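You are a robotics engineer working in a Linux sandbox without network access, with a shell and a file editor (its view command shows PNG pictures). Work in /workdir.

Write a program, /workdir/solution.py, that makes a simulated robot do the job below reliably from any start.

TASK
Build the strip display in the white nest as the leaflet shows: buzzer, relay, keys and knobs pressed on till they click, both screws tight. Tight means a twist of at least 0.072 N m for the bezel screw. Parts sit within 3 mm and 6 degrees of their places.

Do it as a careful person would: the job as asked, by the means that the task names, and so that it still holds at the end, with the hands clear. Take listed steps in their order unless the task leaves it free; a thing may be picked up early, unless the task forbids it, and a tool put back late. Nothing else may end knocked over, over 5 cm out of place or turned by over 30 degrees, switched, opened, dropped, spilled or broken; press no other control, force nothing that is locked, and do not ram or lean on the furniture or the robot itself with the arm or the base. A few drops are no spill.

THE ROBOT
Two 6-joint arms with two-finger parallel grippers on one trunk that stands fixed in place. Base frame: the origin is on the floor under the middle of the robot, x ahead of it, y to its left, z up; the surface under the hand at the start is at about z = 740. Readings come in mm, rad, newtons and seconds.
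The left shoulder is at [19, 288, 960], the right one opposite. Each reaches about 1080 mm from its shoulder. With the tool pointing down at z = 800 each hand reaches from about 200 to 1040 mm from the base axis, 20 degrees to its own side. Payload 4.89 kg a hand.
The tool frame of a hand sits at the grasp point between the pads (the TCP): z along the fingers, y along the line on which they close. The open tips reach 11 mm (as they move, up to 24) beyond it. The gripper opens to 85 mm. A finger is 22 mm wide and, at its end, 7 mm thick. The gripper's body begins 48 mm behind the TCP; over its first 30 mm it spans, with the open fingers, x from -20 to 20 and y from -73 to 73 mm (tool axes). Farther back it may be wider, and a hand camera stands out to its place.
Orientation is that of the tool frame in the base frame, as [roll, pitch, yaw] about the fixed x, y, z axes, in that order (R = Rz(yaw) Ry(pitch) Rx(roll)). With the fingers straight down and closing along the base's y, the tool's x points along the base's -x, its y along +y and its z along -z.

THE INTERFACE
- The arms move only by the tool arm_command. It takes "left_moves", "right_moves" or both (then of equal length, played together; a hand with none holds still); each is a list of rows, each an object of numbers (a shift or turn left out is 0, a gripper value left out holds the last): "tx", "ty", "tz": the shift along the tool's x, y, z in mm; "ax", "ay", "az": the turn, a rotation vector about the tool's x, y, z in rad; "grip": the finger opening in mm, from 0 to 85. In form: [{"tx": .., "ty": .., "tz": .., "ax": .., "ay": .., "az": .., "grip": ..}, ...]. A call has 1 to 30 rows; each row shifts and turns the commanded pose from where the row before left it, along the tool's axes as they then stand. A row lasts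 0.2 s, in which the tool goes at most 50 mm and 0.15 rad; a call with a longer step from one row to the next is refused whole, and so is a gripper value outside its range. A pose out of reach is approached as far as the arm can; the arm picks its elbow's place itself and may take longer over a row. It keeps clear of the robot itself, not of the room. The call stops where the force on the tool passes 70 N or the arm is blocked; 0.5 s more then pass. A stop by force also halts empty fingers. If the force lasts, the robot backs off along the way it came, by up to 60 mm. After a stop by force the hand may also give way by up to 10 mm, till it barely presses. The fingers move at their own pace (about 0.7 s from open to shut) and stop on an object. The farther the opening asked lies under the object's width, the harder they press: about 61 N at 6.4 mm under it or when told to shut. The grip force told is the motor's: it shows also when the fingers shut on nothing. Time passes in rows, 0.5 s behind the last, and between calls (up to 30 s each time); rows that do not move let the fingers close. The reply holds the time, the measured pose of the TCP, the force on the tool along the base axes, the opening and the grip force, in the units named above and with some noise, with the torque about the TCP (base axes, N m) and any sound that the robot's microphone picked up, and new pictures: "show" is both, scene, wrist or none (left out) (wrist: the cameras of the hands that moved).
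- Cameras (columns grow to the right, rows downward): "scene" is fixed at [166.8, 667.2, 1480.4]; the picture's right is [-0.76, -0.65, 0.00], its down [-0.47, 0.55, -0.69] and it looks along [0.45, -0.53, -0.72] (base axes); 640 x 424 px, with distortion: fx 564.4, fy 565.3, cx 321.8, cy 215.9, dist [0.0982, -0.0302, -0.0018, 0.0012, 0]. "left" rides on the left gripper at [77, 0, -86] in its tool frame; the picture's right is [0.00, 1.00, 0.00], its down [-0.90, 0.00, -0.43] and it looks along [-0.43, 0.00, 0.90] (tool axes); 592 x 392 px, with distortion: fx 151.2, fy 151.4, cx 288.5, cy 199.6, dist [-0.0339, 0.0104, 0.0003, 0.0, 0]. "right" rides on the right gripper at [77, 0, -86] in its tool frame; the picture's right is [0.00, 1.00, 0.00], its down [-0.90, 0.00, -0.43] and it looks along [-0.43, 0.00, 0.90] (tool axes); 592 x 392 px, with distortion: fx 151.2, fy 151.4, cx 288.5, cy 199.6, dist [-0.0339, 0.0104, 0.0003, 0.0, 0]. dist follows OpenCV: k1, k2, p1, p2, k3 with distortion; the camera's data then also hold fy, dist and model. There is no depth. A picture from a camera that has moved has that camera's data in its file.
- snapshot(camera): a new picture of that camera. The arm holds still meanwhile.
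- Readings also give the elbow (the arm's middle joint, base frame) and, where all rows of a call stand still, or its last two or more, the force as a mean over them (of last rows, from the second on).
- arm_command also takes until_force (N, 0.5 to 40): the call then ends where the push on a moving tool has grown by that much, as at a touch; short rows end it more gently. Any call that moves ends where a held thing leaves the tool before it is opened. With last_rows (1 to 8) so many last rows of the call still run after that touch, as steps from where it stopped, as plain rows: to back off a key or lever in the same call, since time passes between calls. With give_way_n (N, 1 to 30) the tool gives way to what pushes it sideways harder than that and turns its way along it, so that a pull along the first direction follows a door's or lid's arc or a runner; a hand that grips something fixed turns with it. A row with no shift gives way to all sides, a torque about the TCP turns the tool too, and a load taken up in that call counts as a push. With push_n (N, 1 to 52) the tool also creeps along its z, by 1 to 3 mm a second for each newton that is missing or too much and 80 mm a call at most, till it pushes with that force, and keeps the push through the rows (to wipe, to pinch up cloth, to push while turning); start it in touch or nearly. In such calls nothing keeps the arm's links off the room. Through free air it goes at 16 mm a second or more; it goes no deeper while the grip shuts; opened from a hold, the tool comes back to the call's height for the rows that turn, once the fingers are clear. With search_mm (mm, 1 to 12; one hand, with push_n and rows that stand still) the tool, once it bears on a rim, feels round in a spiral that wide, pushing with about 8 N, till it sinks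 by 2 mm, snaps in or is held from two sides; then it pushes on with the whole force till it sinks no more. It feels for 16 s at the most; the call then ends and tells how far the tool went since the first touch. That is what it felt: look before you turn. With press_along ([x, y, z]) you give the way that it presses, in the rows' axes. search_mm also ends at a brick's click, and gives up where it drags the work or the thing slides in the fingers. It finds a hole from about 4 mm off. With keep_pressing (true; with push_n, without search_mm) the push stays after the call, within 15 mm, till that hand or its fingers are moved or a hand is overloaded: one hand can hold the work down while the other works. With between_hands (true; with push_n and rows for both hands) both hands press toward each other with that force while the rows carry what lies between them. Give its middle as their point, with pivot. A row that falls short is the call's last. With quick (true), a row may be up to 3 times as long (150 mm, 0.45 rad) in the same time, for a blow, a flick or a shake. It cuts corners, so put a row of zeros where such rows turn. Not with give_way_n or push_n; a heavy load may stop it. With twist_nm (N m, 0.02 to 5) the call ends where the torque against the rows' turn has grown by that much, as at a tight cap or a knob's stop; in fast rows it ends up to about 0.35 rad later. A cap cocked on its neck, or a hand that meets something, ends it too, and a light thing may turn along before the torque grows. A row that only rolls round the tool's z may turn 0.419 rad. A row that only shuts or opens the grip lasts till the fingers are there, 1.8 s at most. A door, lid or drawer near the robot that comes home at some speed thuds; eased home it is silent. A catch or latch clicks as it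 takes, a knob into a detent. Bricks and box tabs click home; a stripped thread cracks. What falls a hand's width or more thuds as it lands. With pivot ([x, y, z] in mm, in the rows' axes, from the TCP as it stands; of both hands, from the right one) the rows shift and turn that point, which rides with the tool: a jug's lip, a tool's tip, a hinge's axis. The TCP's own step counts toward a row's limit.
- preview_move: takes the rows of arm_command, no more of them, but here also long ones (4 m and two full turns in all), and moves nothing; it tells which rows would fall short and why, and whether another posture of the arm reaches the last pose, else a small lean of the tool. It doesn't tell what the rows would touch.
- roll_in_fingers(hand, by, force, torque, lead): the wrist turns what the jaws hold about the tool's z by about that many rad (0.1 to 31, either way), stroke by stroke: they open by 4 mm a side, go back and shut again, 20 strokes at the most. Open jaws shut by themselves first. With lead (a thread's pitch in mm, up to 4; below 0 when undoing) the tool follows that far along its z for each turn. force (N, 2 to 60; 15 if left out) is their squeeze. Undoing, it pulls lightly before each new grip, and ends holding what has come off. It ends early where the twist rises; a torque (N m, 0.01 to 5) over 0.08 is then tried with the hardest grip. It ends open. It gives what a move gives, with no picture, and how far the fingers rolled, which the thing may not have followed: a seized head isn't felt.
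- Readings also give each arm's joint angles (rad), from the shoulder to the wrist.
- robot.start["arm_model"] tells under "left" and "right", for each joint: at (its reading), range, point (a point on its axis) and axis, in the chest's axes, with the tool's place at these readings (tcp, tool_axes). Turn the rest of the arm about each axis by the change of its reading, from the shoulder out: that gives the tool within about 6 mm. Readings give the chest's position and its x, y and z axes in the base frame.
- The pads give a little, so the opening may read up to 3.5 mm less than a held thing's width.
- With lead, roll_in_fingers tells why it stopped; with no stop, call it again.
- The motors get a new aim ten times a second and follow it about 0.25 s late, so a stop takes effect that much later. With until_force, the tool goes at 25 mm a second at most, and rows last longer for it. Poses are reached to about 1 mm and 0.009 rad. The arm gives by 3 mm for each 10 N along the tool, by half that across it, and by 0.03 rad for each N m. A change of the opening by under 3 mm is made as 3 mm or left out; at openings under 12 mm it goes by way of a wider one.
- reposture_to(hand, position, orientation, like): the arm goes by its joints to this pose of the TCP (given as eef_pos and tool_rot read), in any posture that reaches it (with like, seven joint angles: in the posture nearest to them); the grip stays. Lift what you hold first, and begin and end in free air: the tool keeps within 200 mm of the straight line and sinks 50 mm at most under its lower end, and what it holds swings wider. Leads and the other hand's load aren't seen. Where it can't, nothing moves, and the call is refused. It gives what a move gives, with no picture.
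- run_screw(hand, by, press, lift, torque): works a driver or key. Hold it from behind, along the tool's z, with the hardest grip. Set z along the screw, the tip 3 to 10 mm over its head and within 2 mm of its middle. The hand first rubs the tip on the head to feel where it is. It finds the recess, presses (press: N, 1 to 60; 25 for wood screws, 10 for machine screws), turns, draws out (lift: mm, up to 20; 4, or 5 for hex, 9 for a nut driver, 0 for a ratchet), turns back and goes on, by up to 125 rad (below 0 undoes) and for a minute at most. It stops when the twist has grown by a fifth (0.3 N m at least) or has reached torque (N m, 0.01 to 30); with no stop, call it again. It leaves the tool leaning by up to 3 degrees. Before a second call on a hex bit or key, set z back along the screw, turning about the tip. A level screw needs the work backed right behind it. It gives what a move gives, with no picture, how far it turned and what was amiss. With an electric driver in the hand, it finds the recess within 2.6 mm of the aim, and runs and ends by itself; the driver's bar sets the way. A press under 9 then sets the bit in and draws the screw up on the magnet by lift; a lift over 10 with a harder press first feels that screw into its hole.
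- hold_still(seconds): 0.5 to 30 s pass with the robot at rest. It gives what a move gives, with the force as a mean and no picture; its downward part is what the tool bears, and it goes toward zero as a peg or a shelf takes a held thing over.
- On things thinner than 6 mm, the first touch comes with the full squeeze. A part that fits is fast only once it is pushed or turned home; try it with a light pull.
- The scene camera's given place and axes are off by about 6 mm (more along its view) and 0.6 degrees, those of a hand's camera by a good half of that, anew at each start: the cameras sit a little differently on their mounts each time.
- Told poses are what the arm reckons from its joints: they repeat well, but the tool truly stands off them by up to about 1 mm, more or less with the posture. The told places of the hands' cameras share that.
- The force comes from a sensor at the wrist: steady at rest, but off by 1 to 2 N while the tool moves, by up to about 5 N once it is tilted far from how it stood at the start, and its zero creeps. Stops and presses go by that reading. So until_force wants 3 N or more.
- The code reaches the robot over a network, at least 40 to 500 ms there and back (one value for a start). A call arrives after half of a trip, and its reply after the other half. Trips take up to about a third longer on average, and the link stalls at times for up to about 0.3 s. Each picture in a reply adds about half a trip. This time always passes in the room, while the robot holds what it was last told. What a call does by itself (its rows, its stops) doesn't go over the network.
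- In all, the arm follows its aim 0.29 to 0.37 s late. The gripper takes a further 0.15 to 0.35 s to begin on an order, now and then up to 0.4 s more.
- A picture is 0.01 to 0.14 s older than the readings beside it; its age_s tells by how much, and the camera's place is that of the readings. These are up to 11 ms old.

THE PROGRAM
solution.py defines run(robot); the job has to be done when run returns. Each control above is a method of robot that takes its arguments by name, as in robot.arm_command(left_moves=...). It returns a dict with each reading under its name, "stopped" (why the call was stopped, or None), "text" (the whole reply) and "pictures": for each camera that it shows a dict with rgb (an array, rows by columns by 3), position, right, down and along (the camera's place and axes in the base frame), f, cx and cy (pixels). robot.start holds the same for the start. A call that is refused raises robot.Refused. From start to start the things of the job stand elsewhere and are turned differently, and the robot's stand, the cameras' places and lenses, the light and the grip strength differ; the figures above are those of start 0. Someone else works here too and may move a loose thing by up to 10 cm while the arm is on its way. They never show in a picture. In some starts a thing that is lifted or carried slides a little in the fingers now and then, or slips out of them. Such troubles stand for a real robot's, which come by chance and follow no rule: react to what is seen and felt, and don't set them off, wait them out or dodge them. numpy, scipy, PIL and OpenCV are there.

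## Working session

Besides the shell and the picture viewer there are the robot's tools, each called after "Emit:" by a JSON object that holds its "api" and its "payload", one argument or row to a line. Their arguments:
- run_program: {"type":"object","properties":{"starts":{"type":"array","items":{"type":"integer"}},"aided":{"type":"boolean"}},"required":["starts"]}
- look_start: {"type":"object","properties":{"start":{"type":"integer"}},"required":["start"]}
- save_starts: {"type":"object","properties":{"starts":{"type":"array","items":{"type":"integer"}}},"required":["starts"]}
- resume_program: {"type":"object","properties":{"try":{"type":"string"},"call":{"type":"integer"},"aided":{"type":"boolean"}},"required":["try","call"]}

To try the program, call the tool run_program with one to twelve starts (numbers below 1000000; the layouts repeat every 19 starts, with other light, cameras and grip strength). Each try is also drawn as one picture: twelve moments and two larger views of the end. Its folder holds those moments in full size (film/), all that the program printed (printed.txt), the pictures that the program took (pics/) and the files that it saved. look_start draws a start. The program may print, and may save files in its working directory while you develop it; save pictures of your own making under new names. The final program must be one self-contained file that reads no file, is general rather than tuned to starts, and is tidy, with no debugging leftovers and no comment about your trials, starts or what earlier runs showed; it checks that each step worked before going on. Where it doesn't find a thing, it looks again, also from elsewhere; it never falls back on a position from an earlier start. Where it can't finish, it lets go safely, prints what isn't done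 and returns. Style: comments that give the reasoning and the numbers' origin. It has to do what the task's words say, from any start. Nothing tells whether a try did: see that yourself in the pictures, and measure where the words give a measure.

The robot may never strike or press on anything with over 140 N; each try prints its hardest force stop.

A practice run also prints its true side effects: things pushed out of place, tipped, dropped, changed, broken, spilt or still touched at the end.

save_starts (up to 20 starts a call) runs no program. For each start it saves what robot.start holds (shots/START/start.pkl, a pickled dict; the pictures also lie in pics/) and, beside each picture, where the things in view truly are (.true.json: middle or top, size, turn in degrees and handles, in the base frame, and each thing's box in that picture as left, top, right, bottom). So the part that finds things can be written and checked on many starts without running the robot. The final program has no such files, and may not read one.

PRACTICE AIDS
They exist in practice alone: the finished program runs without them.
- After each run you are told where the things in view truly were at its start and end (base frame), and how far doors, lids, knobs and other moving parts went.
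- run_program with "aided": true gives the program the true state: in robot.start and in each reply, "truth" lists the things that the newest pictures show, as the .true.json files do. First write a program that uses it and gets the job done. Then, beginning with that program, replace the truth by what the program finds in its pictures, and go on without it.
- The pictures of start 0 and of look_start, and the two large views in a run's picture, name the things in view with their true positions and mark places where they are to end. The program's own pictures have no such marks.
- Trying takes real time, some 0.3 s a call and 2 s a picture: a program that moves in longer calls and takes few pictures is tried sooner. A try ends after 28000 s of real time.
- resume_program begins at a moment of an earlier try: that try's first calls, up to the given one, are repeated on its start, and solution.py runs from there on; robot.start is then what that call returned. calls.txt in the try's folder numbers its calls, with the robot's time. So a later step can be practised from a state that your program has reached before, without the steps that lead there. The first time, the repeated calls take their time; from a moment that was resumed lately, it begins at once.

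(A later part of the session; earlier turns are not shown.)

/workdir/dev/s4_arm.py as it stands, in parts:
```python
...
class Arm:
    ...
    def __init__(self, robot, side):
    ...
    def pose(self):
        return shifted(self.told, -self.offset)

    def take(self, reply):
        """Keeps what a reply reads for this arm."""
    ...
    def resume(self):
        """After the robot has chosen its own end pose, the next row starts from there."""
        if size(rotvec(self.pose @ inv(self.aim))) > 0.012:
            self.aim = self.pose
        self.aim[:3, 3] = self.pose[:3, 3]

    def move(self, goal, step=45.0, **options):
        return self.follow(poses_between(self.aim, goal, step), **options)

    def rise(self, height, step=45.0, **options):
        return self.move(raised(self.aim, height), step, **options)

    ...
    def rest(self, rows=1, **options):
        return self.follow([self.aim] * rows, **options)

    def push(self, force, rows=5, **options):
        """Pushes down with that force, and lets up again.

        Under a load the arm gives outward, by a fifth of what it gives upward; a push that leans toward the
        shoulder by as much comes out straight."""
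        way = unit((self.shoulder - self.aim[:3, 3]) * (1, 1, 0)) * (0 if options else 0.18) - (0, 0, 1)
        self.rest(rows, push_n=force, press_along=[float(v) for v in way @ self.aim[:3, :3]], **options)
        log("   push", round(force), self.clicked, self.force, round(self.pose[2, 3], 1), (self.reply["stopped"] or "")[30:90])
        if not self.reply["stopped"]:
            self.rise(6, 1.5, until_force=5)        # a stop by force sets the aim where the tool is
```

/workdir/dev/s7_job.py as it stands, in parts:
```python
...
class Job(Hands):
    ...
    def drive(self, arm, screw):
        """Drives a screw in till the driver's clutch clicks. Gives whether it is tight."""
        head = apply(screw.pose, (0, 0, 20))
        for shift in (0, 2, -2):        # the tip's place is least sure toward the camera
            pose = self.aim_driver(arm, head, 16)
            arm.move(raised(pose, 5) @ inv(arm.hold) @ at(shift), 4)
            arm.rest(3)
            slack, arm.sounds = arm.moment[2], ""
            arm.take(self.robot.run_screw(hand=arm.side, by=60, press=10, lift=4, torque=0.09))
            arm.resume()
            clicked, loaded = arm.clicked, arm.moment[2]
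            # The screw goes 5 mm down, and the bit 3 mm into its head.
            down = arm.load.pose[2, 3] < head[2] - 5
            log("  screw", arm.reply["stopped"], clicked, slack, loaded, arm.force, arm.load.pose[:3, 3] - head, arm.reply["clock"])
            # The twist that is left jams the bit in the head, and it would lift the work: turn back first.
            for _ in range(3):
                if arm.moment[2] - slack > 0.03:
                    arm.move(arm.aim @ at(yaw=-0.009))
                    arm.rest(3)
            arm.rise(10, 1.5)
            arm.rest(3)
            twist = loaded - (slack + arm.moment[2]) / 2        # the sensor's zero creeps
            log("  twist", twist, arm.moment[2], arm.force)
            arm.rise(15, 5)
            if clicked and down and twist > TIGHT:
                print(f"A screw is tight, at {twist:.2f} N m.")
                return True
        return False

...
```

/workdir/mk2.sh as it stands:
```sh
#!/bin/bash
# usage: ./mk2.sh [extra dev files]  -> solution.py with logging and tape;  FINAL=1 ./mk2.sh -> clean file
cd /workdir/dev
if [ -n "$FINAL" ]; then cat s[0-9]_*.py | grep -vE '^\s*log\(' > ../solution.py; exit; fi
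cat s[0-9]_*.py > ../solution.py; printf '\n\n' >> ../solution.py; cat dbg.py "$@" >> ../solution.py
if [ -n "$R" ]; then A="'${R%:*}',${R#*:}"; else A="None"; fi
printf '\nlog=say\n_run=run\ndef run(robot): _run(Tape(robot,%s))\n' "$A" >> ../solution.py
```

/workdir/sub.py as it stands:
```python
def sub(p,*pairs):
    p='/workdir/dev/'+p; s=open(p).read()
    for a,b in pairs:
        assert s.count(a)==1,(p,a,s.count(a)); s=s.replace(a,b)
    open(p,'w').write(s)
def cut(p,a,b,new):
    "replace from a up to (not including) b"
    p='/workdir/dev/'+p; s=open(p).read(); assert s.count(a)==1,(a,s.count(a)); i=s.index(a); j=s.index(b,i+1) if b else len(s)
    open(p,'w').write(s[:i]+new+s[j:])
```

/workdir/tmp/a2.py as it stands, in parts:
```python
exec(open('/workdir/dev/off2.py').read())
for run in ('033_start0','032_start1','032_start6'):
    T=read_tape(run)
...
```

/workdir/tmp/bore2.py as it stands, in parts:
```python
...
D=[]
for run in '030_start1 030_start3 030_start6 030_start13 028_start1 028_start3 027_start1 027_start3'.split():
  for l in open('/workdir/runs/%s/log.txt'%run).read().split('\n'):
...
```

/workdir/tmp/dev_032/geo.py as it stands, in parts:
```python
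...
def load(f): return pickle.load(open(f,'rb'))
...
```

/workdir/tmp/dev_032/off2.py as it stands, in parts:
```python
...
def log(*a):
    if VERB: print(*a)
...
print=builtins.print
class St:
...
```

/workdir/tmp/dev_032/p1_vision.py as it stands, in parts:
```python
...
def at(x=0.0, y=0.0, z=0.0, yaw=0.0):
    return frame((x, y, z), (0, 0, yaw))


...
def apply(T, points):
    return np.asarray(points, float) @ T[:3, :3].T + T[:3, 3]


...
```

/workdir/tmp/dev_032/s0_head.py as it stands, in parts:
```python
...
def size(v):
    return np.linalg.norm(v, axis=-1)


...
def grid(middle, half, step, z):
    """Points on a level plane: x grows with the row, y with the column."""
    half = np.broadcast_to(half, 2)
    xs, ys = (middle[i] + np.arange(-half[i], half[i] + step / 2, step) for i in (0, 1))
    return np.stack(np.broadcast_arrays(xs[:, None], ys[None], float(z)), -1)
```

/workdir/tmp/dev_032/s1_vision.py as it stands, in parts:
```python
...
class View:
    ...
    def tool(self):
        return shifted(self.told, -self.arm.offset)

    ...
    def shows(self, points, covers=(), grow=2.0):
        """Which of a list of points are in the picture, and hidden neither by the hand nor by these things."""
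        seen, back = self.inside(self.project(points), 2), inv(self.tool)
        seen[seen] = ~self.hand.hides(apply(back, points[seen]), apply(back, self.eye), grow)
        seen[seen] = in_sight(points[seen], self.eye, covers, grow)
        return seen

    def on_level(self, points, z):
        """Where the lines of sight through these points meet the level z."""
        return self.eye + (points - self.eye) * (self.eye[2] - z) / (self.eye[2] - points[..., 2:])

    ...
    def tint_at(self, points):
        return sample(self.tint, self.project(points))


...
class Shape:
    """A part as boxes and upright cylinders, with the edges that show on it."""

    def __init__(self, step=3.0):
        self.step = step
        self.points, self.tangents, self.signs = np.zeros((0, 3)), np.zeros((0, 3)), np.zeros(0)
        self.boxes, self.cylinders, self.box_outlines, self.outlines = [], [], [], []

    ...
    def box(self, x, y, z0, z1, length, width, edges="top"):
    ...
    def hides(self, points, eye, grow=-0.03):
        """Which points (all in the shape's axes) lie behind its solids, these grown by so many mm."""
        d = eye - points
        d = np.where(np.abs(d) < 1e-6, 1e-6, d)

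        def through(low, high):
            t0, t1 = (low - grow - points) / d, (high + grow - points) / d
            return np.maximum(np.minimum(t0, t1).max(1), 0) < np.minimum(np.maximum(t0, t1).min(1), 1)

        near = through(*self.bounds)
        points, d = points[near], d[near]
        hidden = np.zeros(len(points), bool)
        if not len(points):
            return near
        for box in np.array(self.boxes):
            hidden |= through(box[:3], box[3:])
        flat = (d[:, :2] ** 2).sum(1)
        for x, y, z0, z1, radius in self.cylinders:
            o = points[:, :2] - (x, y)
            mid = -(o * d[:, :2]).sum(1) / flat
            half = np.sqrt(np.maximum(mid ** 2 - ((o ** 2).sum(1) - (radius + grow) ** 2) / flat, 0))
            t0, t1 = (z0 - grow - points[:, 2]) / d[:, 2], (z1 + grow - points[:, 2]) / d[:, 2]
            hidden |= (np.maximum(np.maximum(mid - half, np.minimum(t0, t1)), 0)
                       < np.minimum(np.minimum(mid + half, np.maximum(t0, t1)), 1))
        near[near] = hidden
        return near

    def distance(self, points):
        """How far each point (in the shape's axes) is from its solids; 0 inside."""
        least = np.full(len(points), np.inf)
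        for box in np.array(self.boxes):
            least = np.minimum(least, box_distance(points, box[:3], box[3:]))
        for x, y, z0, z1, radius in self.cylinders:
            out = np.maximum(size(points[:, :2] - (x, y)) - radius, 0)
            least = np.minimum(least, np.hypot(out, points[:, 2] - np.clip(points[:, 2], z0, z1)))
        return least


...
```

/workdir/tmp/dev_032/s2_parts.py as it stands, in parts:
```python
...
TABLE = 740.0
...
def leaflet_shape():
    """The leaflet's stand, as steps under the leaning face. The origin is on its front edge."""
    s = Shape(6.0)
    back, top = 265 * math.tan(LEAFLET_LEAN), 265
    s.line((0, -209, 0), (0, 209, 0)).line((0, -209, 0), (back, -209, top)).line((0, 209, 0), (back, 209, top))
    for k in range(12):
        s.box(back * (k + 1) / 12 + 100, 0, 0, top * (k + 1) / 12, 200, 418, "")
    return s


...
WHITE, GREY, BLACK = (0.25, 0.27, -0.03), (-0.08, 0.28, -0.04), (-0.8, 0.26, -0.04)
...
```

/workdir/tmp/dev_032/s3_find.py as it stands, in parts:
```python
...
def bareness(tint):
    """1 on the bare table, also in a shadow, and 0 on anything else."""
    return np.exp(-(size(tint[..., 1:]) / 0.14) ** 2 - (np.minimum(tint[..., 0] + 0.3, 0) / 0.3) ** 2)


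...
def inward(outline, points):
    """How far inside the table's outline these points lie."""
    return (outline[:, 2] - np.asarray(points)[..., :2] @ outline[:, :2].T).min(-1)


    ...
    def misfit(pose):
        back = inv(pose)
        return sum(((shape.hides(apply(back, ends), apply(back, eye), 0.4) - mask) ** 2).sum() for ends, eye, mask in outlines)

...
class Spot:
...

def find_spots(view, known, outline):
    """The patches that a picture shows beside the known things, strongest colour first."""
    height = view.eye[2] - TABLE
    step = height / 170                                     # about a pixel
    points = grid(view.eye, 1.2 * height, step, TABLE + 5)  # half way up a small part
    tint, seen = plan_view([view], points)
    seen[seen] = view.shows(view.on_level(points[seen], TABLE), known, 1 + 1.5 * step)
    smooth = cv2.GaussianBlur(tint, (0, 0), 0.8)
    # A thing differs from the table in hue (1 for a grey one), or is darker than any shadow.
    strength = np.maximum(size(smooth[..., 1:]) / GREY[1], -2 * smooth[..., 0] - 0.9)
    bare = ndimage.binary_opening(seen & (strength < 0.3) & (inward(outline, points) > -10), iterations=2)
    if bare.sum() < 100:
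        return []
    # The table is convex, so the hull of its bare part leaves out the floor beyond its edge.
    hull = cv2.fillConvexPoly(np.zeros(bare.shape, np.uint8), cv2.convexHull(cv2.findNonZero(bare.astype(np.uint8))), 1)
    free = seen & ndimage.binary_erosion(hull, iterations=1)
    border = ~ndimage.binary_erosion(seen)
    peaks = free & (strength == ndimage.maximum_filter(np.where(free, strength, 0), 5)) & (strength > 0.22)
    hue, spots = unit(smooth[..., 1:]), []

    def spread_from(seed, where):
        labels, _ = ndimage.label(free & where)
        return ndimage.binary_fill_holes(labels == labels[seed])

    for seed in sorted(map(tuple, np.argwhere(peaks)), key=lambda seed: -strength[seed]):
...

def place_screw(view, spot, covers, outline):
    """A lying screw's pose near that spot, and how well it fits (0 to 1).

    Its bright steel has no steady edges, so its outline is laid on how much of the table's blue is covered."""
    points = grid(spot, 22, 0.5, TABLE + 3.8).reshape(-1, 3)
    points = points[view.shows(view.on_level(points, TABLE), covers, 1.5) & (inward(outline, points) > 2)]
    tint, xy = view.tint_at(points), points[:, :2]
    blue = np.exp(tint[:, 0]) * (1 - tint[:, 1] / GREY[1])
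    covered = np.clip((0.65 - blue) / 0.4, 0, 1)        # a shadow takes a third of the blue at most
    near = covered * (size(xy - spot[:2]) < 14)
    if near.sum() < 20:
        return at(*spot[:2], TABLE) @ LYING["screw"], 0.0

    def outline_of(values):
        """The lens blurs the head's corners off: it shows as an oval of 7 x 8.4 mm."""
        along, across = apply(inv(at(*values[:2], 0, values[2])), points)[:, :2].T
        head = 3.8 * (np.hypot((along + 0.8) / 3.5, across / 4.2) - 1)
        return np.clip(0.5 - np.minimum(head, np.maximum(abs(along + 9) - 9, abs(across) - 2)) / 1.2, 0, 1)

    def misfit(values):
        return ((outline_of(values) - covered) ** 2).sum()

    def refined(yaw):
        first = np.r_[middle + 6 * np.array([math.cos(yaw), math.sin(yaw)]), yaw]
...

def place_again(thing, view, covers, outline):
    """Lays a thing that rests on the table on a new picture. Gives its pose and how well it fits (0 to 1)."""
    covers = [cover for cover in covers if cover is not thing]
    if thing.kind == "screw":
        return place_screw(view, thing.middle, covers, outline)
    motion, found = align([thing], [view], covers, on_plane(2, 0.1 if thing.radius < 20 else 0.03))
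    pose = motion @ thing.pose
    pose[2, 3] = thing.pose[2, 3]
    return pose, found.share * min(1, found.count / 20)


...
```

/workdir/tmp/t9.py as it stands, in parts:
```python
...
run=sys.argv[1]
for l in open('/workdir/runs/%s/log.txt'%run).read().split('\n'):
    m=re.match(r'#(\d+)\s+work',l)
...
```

View /workdir/tmp/o.png

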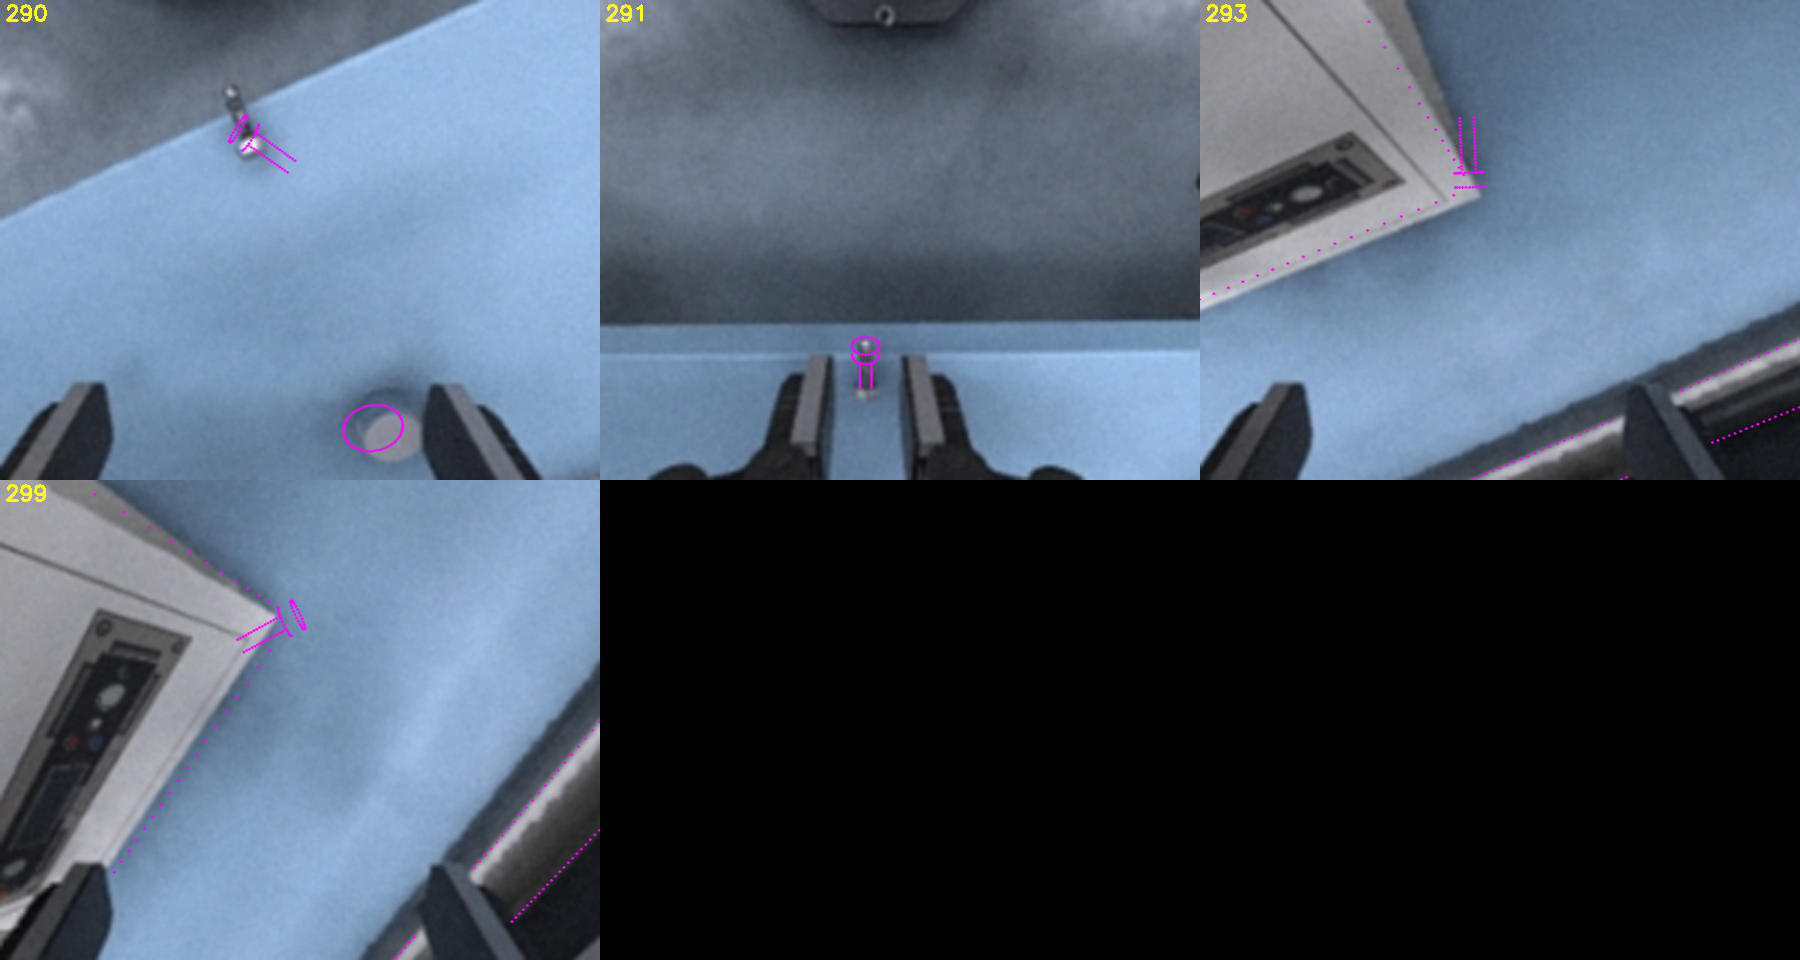

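```bash
cd /workdir && cat > tmp/e1.py <<'E'
from sub import *
sub('s1_vision.py',
('''    def __init__(self, step=3.0):
        self.step = step
''','''    def __init__(self, step=3.0, padding=0.0):
        self.step, self.padding = step, padding     # padding: how far it may reach beyond its solids
'''),
('''        d = eye - points
        d = np.where''','''        d, grow = eye - points, grow + self.padding * (grow >= 0)
        d = np.where'''),
('''points[:, 2] - np.clip(points[:, 2], z0, z1)))
        return least
''','''points[:, 2] - np.clip(points[:, 2], z0, z1)))
        return np.maximum(least - self.padding, 0)
'''))
sub('s2_parts.py',
('''    s = Shape(6.0)
''','''    s = Shape(6.0, padding=13)
'''),
('''    for k in range(12):
        s.box(back * (k + 1) / 12 + 100, 0, 0, top * (k + 1) / 12, 200, 418, "")
''','''    for share in np.arange(1, 25) / 24:
        s.box(back * share + 100, 0, 0, top * share, 200, 418, "")
'''))
sub('s3_find.py',
('''    def misfit(values):
        return ((outline_of(values) - covered) ** 2).sum()
''','''    def misfit(values):
        """The shank may overhang the table's edge, but not the heavy head."""
        return ((outline_of(values) - covered) ** 2).sum() + 30 * max(0, 3 - inward(outline, values))
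'''))
sub('s4_arm.py',
('''    def push(self, force''','''    def twist(self):
        """The torque about the plumb line, as a mean: a single reading scatters by 0.01 N m."""
        readings = []
        for _ in range(5):
            self.rest()
            readings.append(self.moment[2])
        return np.mean(readings)

    def push(self, force'''))
cut('s7_job.py','''            arm.rest(3)
            slack, arm.sounds''','''            if clicked and down''','''            slack, arm.sounds = arm.twist(), ""
            arm.take(self.robot.run_screw(hand=arm.side, by=60, press=10, lift=4, torque=0.12))
            arm.resume()
            log("  first", arm.moment[2])
            # The screw goes 5 mm down, and the bit 3 mm into its head.
            clicked, down, loaded = arm.clicked, arm.load.pose[2, 3] < head[2] - 5, arm.twist()
            log("  screw", arm.reply["stopped"], clicked, slack, loaded, arm.force, arm.load.pose[:3, 3] - head, arm.reply["clock"])
            # The twist that is left jams the bit in the head, and it would lift the work: turn back first.
            for _ in range(3):
                if arm.moment[2] - slack > 0.04:
                    arm.move(arm.aim @ at(yaw=-0.009))
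                    arm.rest(3)
            arm.rise(10, 1.5)
            twist = loaded - (slack + arm.twist()) / 2      # the sensor's zero creeps
            log("  twist", twist, arm.moment[2], arm.force)
            arm.rise(15, 5)
''')
E
cat sub.py; python3 tmp/e1.py; sed -n '/def drive/,/return False/p' dev/s7_job.py; cat > tmp/a3.py <<'E'
exec(open('/workdir/dev/off2.py').read())
for n in (290,291,310,311,312,313,321,275):
    s=St('033_start0',n); th=min([t for t in s.small if t.kind=='screw'],key=lambda t:size(t.middle-s.view.eye))
    p,q=place_screw(s.view,th.middle,[t for t in s.things if t is not th],s.outline); print(n,apply(p,(0,0,18)).round(1),p[:3,2].round(2),round(q,2))
for n in (293,299,303):
    s=St('033_start0',n); print(n,[(x.kind,x.place.round()) for x in find_spots(s.view,s.large+s.built,s.outline)])
E
python3 tmp/a3.py
```

```text
def sub(p,*pairs):
    p='/workdir/dev/'+p; s=open(p).read()
    for a,b in pairs:
        assert s.count(a)==1,(p,a,s.count(a)); s=s.replace(a,b)
    open(p,'w').write(s)
def cut(p,a,b,new):
    "replace from a up to (not including) b"
    p='/workdir/dev/'+p; s=open(p).read(); assert s.count(a)==1,(a,s.count(a)); i=s.index(a); j=s.index(b,i+1) if b else len(s)
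    open(p,'w').write(s[:i]+new+s[j:])
    def drive(self, arm, screw):
        """Drives a screw in till the driver's clutch clicks. Gives whether it is tight."""
        head = apply(screw.pose, (0, 0, 20))
        for shift in (0, 2, -2):        # the tip's place is least sure toward the camera
            pose = self.aim_driver(arm, head, 16)
            arm.move(raised(pose, 5) @ inv(arm.hold) @ at(shift), 4)
            slack, arm.sounds = arm.twist(), ""
            arm.take(self.robot.run_screw(hand=arm.side, by=60, press=10, lift=4, torque=0.12))
            arm.resume()
            log("  first", arm.moment[2])
            # The screw goes 5 mm down, and the bit 3 mm into its head.
            clicked, down, loaded = arm.clicked, arm.load.pose[2, 3] < head[2] - 5, arm.twist()
            log("  screw", arm.reply["stopped"], clicked, slack, loaded, arm.force, arm.load.pose[:3, 3] - head, arm.reply["clock"])
            # The twist that is left jams the bit in the head, and it would lift the work: turn back first.
            for _ in range(3):
                if arm.moment[2] - slack > 0.04:
                    arm.move(arm.aim @ at(yaw=-0.009))
                    arm.rest(3)
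            arm.rise(10, 1.5)
            twist = loaded - (slack + arm.twist()) / 2      # the sensor's zero creeps
            log("  twist", twist, arm.moment[2], arm.force)
            arm.rise(15, 5)
            if clicked and down and twist > TIGHT:
                print(f"A screw is tight, at {twist:.2f} N m.")
                return True
        return False
290 [394.8 -33.4 744.7] [-0.99  0.04  0.16] 0.39
291 [413.6 -33.8 744.7] [ 0.99 -0.    0.16] 0.82
310 [394.6 -33.7 744.7] [-0.99  0.02  0.16] 0.39
311 [413.4 -34.  744.7] [0.99 0.02 0.16] 0.75
312 [394.3 -34.  744.7] [-0.99  0.    0.16] 0.47
313 [412.5 -33.9 744.7] [0.99 0.   0.16] 0.83
321 [460.8  20.4 744.7] [0.99 0.02 0.16] 0.6
275 [531.6  51.9 744.7] [-0.51 -0.85  0.16] 0.84
293 []
299 []
303 []
```

```bash
cd /workdir && cat > tmp/e1.py <<'E'
from sub import *
sub('s3_find.py',
('''def find_spots(view''','''def hull_of(bare):
    """The table is convex, so the hull of its bare part leaves out the floor beyond its edge."""
    corners = cv2.convexHull(np.argwhere(bare)[:, ::-1].astype(np.int32))
    return cv2.fillConvexPoly(np.zeros(bare.shape, np.uint8), corners, 1) > 0


def find_spots(view'''),
('''    # The table is convex, so the hull of its bare part leaves out the floor beyond its edge.
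    hull = cv2.fillConvexPoly(np.zeros(bare.shape, np.uint8), cv2.convexHull(cv2.findNonZero(bare.astype(np.uint8))), 1)
    free = seen & ndimage.binary_erosion(hull, iterations=1)
''','''    free = seen & ndimage.binary_erosion(hull_of(bare))
'''),
('''def place_screw(view, spot, covers, outline):''','''def place_screw(view, spot, covers):'''),
('''def place_again(thing, view, covers, outline):''','''def place_again(thing, view, covers):'''),
('place_screw(view, thing.middle, covers, outline)','place_screw(view, thing.middle, covers)'),
('''    points = grid(spot, 22, 0.5, TABLE + 3.8).reshape(-1, 3)
    points = points[view.shows(view.on_level(points, TABLE), covers, 1.5) & (inward(outline, points) > 2)]
    tint, xy = view.tint_at(points), points[:, :2]
    blue = np.exp(tint[:, 0]) * (1 - tint[:, 1] / GREY[1])
    covered = np.clip((0.65 - blue) / 0.4, 0, 1)        # a shadow takes a third of the blue at most
    near = covered * (size(xy - spot[:2]) < 14)
''','''    square = grid(spot, 25, 0.5, TABLE + 3.8)
    tint = view.tint_at(square)
    blue = np.exp(tint[..., 0]) * (1 - tint[..., 1] / GREY[1])
    covered = np.clip((0.65 - blue) / 0.4, 0, 1)        # a shadow takes a third of the blue at most
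    seen = view.shows(view.on_level(square.reshape(-1, 3), TABLE), covers, 1.5).reshape(blue.shape)
    bare = ndimage.binary_opening((covered < 0.2) & (bareness(tint) > 0.4) | ~seen, iterations=3)
    table = hull_of(bare) if bare.any() else bare
    beyond = 0.5 * ndimage.distance_transform_edt(~table)
    points, covered = square[seen & table], covered[seen & table]
    xy = points[:, :2]
    near = covered * (size(xy - spot[:2]) < 14)
'''),
('''        return ((outline_of(values) - covered) ** 2).sum() + 30 * max(0, 3 - inward(outline, values))
''','''        overhang = ndimage.map_coordinates(beyond, (values[:2, None] - square[0, 0, :2, None]) / 0.5, order=1, mode="nearest")
        return ((outline_of(values) - covered) ** 2).sum() + 100 * overhang[0]
'''))
import re
for f in ('s6_hands.py','s7_job.py'):
    p='/workdir/dev/'+f; s=open(p).read(); s=re.sub(r'(place_again\(.*), self\.room\.outline\)',r'\1)',s); open(p,'w').write(s)
E
python3 tmp/e1.py; grep -n "place_again(" dev/s*.py | cut -c1-150; cat > tmp/a3.py <<'E'
exec(open('/workdir/dev/off2.py').read())
import re
for run in ('033_start0','032_start1','032_start6','030_start1','030_start6','030_start3'):
  for l in open('/workdir/runs/%s/log.txt'%run):
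    m=re.match(r'#(\d+) +(find|take) screw (.*)',l)
    if m:
        n=int(m[1]); s=St(run,n)
        sc=[t for t in s.small if t.kind=='screw']
        if not sc or not s.view: continue
        th=min(sc,key=lambda t:size(t.middle-(s.view.eye if m[2]=='find' else s.view.tool[:3,3]))); t0=time.time()
        p,q=place_screw(s.view,th.middle,[t for t in s.things if t is not th]); print(run,n,m[2],p[:2,3].round(1),p[:2,2].round(2),round(q,2),'|',re.sub(r'[\[\]() ]+',' ',m[3])[:60])
        if run.startswith('030') and n>300: break
E
python3 tmp/a3.py
```

```text
dev/s3_find.py:301:def place_again(thing, view, covers):
dev/s6_hands.py:160:                if place_again(thing, view, self.room.things)[1] < 0.45:
dev/s6_hands.py:212:                pose, quality = place_again(thing, view, self.room.things)
dev/s6_hands.py:235:            pose, quality = place_again(Thing(thing.kind, pose), view, covers)
dev/s6_hands.py:286:        pose, quality = place_again(thing, arm.view, self.room.things)
dev/s6_hands.py:371:        thing.pose = place_again(thing, view, self.room.things)[0]
dev/s7_job.py:255:        driver.pose, quality = place_again(driver, view, self.room.things)
dev/s7_job.py:312:        block.pose, quality = place_again(block, arm.view, self.room.things)
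033_start0 275 find [540.7  67.1] [-0.51 -0.85] 0.84 |  540.76, 67.31, 741.88 , -0.5 , -0.85, 0.16 0.85
033_start0 277 take [540.   66.5] [-0.51 -0.85] 0.77 |  0. 0. 0.77
033_start0 290 find [393.2 -33.8] [ 0.99 -0.01] 0.77 |  413.21, -33.95, 741.88 , -0.99, 0.01, 0.16 0.72
033_start0 291 take [395.8 -33.8] [ 0.99 -0.  ] 0.82 |  -17.39 0.18 0.82
033_start0 293 find [769. -44.] [0.99 0.  ] 0.0 |  787.27, -24.24, 741.88 , -0.55, -0.82, 0.16 0.42
033_start0 294 take [763.9 -32.4] [0.99 0.  ] 0.0 |  0. 0. 0.41
033_start0 299 find [763.9 -32.4] [0.99 0.  ] 0.0 |  785.37, -37.08, 741.88 , 0.09, 0.98, 0.16 0.48
033_start0 300 take [768.5 -27.2] [0.99 0.  ] 0.0 |  0. 0. 0.58
033_start0 303 find [768.5 -27.2] [0.99 0.  ] 0.0 |  785.69, -37.65, 741.88 , 0.12, 0.98, 0.16 0.61
033_start0 304 take [769.1 -27.9] [0.99 0.  ] 0.0 |  0. 0. 0.66
033_start0 309 find [769.1 -27.9] [0.99 0.  ] 0.0 | None 0.0
033_start0 310 find [392.9 -33.5] [ 0.99 -0.04] 0.76 |  412.93, -34.36, 741.88 , -0.99, 0.06, 0.16 0.77
033_start0 311 take [395.6 -34.3] [0.99 0.02] 0.75 |  -17.28 0.02 0.75
033_start0 312 find [393.4 -33.9] [ 0.99 -0.01] 0.77 |  393.42, -33.77, 741.88 , 0.99, -0.02, 0.16 0.71
033_start0 313 take [394.5 -33.9] [0.99 0.  ] 0.83 |  0. 0. 0.83
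033_start0 321 find [443.  20.] [0.99 0.02] 0.6 |  442.54, 19.81, 741.88 , 0.99, 0.04, 0.16 0.66
033_start0 322 take [443.9  20.3] [ 0.99 -0.02] 0.65 |  0. 0. 0.65
032_start1 283 find [356.4 110.3] [ 0.5  -0.85] 0.86 |  356.16, 110.49, 741.88 , 0.51, -0.85, 0.16 0.89
032_start1 284 take [357.1 109.5] [ 0.48 -0.86] 0.83 |  0. 0. 0.83
032_start1 297 find [ 472.4 -116.2] [-0.83 -0.53] 0.83 |  472.46, -116.13, 741.88 , -0.83, -0.53, 0.16 0.83
032_start1 298 take [ 471.2 -116.3] [-0.82 -0.56] 0.78 |  0. 0. 0.78
032_start1 306 find [431.8  -7.1] [-0.66 -0.73] 0.88 |  431.9 , -7.09, 741.88 , -0.66, -0.73, 0.16 0.88
032_start1 307 take [431.9  -7.8] [-0.72 -0.68] 0.7 |  0. 0. 0.7
032_start6 282 find [554.7 -51.1] [0.7 0.7] 0.83 |  554.35, -51.2 , 741.88 , 0.71, 0.69, 0.16 0.88
032_start6 283 take [556.  -49.8] [0.67 0.73] 0.81 |  0. 0. 0.81
032_start6 291 find [579.7   2. ] [0.04 0.99] 0.82 |  579.72, 2.9 , 741.88 , 0.04, 0.99, 0.16 0.87
032_start6 292 take [579.6   2.6] [0.05 0.99] 0.79 |  0. 0. 0.79
032_start6 306 find [ 335.2 -190.6] [0.93 0.33] 0.79 |  334.78, -190.65, 741.88 , 0.93, 0.33, 0.16 0.86
032_start6 307 take [ 337.2 -190. ] [0.91 0.39] 0.73 |  0. 0. 0.73
032_start6 315 find [ 307.9 -132.3] [0.7 0.7] 0.82 |  307.81, -132.25, 741.88 , 0.7 , 0.69, 0.16 0.82
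032_start6 316 take [ 308.1 -132.3] [0.69 0.7 ] 0.73 |  0. 0. 0.73
030_start1 271 find [ 472.6 -116.4] [-0.82 -0.54] 0.82 |  455.61, -127.47, 741.88 , 0.83, 0.54, 0.16 0.63
030_start1 272 take [ 472.6 -116.1] [-0.83 -0.53] 0.8 |  17.1 11.46 0.73
030_start1 273 find [ 472.2 -116.5] [-0.81 -0.56] 0.83 |  455.16, -128.07, 741.88 , 0.82, 0.55, 0.16 0.63
030_start1 274 take [ 472.4 -115.7] [-0.82 -0.55] 0.74 |  16.97 12.24 0.68
030_start1 275 find [ 472.4 -116.2] [-0.82 -0.55] 0.87 |  455.52, -127.64, 741.88 , 0.82, 0.55, 0.16 0.63
030_start1 276 take [ 472.9 -116.3] [-0.83 -0.53] 0.78 |  17.36 11.3 0.7
030_start1 277 find [ 472.5 -116.3] [-0.82 -0.54] 0.84 |  455.06, -127.65, 741.88 , 0.83, 0.54, 0.16 0.6
030_start1 278 take [ 472.2 -116. ] [-0.81 -0.56] 0.8 |  17.44 11.68 0.73
030_start1 279 find [ 472.4 -116.4] [-0.82 -0.56] 0.84 |  455.2 , -127.91, 741.88 , 0.83, 0.54, 0.16 0.6
030_start1 280 take [ 472.3 -116.2] [-0.83 -0.54] 0.78 |  16.99 11.76 0.71
030_start1 281 find [ 472.3 -116.2] [-0.81 -0.57] 0.85 |  455.67, -127.95, 741.88 , 0.8 , 0.57, 0.16 0.63
030_start1 282 take [ 472.6 -115.9] [-0.83 -0.54] 0.75 |  16.88 11.94 0.68
030_start1 283 find [ 472.4 -116.5] [-0.82 -0.55] 0.85 |  455.44, -128.05, 741.88 , 0.82, 0.56, 0.16 0.64
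030_start1 284 take [ 472.4 -115.6] [-0.81 -0.56] 0.73 |  16.88 12.3 0.67
030_start1 285 find [ 472.3 -116.4] [-0.82 -0.55] 0.84 |  455.53, -127.72, 741.88 , 0.82, 0.55, 0.16 0.62
030_start1 286 take [ 472.4 -116. ] [-0.82 -0.56] 0.76 |  16.84 11.52 0.7
030_start6 271 find [554.2 -50.9] [0.7  0.69] 0.86 |  554.16, -51.02, 741.88 , 0.7 , 0.7 , 0.16 0.8
030_start6 272 take [555.5 -50.3] [0.67 0.72] 0.84 |  0. 0. 0.78
030_start6 280 find [380.1   2.6] [0.04 0.99] 0.81 |  380.88, 23.89, 741.88 , -0.03, -0.99, 0.16 0.62
030_start6 281 take [380.2   1.7] [0.03 0.99] 0.67 |  -0.71 -22.34 0.63
030_start6 282 find [379.8   2.3] [0.03 0.99] 0.79 |  380.9 , 23.57, 741.88 , -0.07, -0.99, 0.16 0.61
030_start6 283 take [380.4   1.6] [-0.    0.99] 0.66 |  0. 0. 0.6
030_start6 290 find [379.2   2.5] [0.06 0.99] 0.73 |  380.65, 24.26, 741.88 , -0.07, -0.99, 0.16 0.6
030_start6 291 take [379.2   1.4] [0.08 0.98] 0.67 |  -1.19 -22.93 0.62
030_start6 292 find [378.9   2.2] [0.08 0.98] 0.76 |  381.24, 24.24, 741.88 , -0.12, -0.98, 0.16 0.63
030_start6 294 find [379.4   2.5] [0.08 0.98] 0.84 |  381.22, 23.2 , 741.88 , -0.08, -0.98, 0.16 0.63
030_start6 295 take [379.2   1.8] [0.08 0.98] 0.69 |  -2.05 -21.51 0.64
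030_start6 296 find [379.3   2.6] [0.08 0.98] 0.82 |  381.46, 23.77, 741.88 , -0.12, -0.98, 0.16 0.6
030_start6 297 take [379.5   1.7] [0.04 0.99] 0.73 |  -2.02 -22.22 0.67
030_start6 298 find [379.1   2.6] [0.08 0.98] 0.82 |  380.93, 23.68, 741.88 , -0.09, -0.98, 0.16 0.62
030_start6 299 take [379.7   1.9] [0.08 0.98] 0.72 |  -1.26 -21.96 0.67
030_start6 300 find [379.3   2.3] [0.08 0.98] 0.82 |  381.15, 23.6 , 741.88 , -0.09, -0.98, 0.16 0.64
030_start6 301 take [379.4   1.8] [0.08 0.98] 0.76 |  -1.78 -21.89 0.71
030_start3 238 find [733.  114.3] [0.99 0.  ] 0.0 |  754.74, 93.79, 741.88 , -0.13, 0.98, 0.16 0.29
030_start3 240 find [ 482.7 -211.5] [ 0.91 -0.39] 0.84 |  482.1 , -211.33, 741.88 , 0.91, -0.39, 0.16 0.81
030_start3 241 take [ 483.9 -212.5] [ 0.93 -0.35] 0.77 |  0. 0. 0.73
030_start3 249 find [ 479.1 -121.9] [ 0.06 -0.99] 0.79 |  479.5 , -121.31, 741.88 , 0.03, -0.99, 0.16 0.8
030_start3 250 take [ 478.8 -123. ] [ 0.07 -0.99] 0.79 |  0. 0. 0.74
030_start3 263 find [ 506.1 -282.7] [0.98 0.08] 0.82 |  505.85, -282.64, 741.88 , 0.99, 0.06, 0.16 0.78
030_start3 264 take [ 508.1 -282.9] [0.98 0.13] 0.8 |  0. 0. 0.74
030_start3 272 find [ 427.3 -133.2] [0.69 0.71] 0.8 |  441.43, -118.98, 741.88 , -0.71, -0.69, 0.16 0.62
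030_start3 273 take [ 427.  -132.9] [0.72 0.68] 0.69 |  -14.46 -13.9 0.63
030_start3 274 find [ 427.2 -133. ] [0.69 0.7 ] 0.78 |  441.59, -118.38, 741.88 , -0.69, -0.7 , 0.16 0.62
030_start3 275 take [ 426.8 -132.9] [0.7 0.7] 0.71 |  -14.6 -14.38 0.65
030_start3 276 find [ 427.1 -132.8] [0.7 0.7] 0.83 |  441.83, -118.54, 741.88 , -0.72, -0.67, 0.16 0.61
030_start3 277 take [ 427.1 -132.7] [0.7  0.69] 0.72 |  -14.65 -14.06 0.66
030_start3 278 find [ 427.4 -132.9] [0.68 0.71] 0.75 |  441.57, -118.17, 741.88 , -0.69, -0.71, 0.16 0.6
030_start3 279 take [ 426.7 -132.7] [0.72 0.68] 0.71 |  -14.83 -14.54 0.65
030_start3 280 find [ 427.3 -132.8] [0.7 0.7] 0.85 |  441.67, -118.22, 741.88 , -0.69, -0.71, 0.16 0.62
030_start3 281 take [ 426.9 -133.2] [0.69 0.7 ] 0.75 |  -14.81 -14.88 0.69
030_start3 282 find [ 427.  -132.8] [0.71 0.69] 0.76 |  427.02, -132.7 , 741.88 , 0.71, 0.69, 0.16 0.72
030_start3 283 take [ 428.1 -131.9] [0.7 0.7] 0.8 |  0. 0. 0.74
```

```bash
cd /workdir && ./mk2.sh && python3 -c "import solution" && rm -rf tmp/dev_034 && cp -r dev tmp/dev_034
```

```text
(no output)
```

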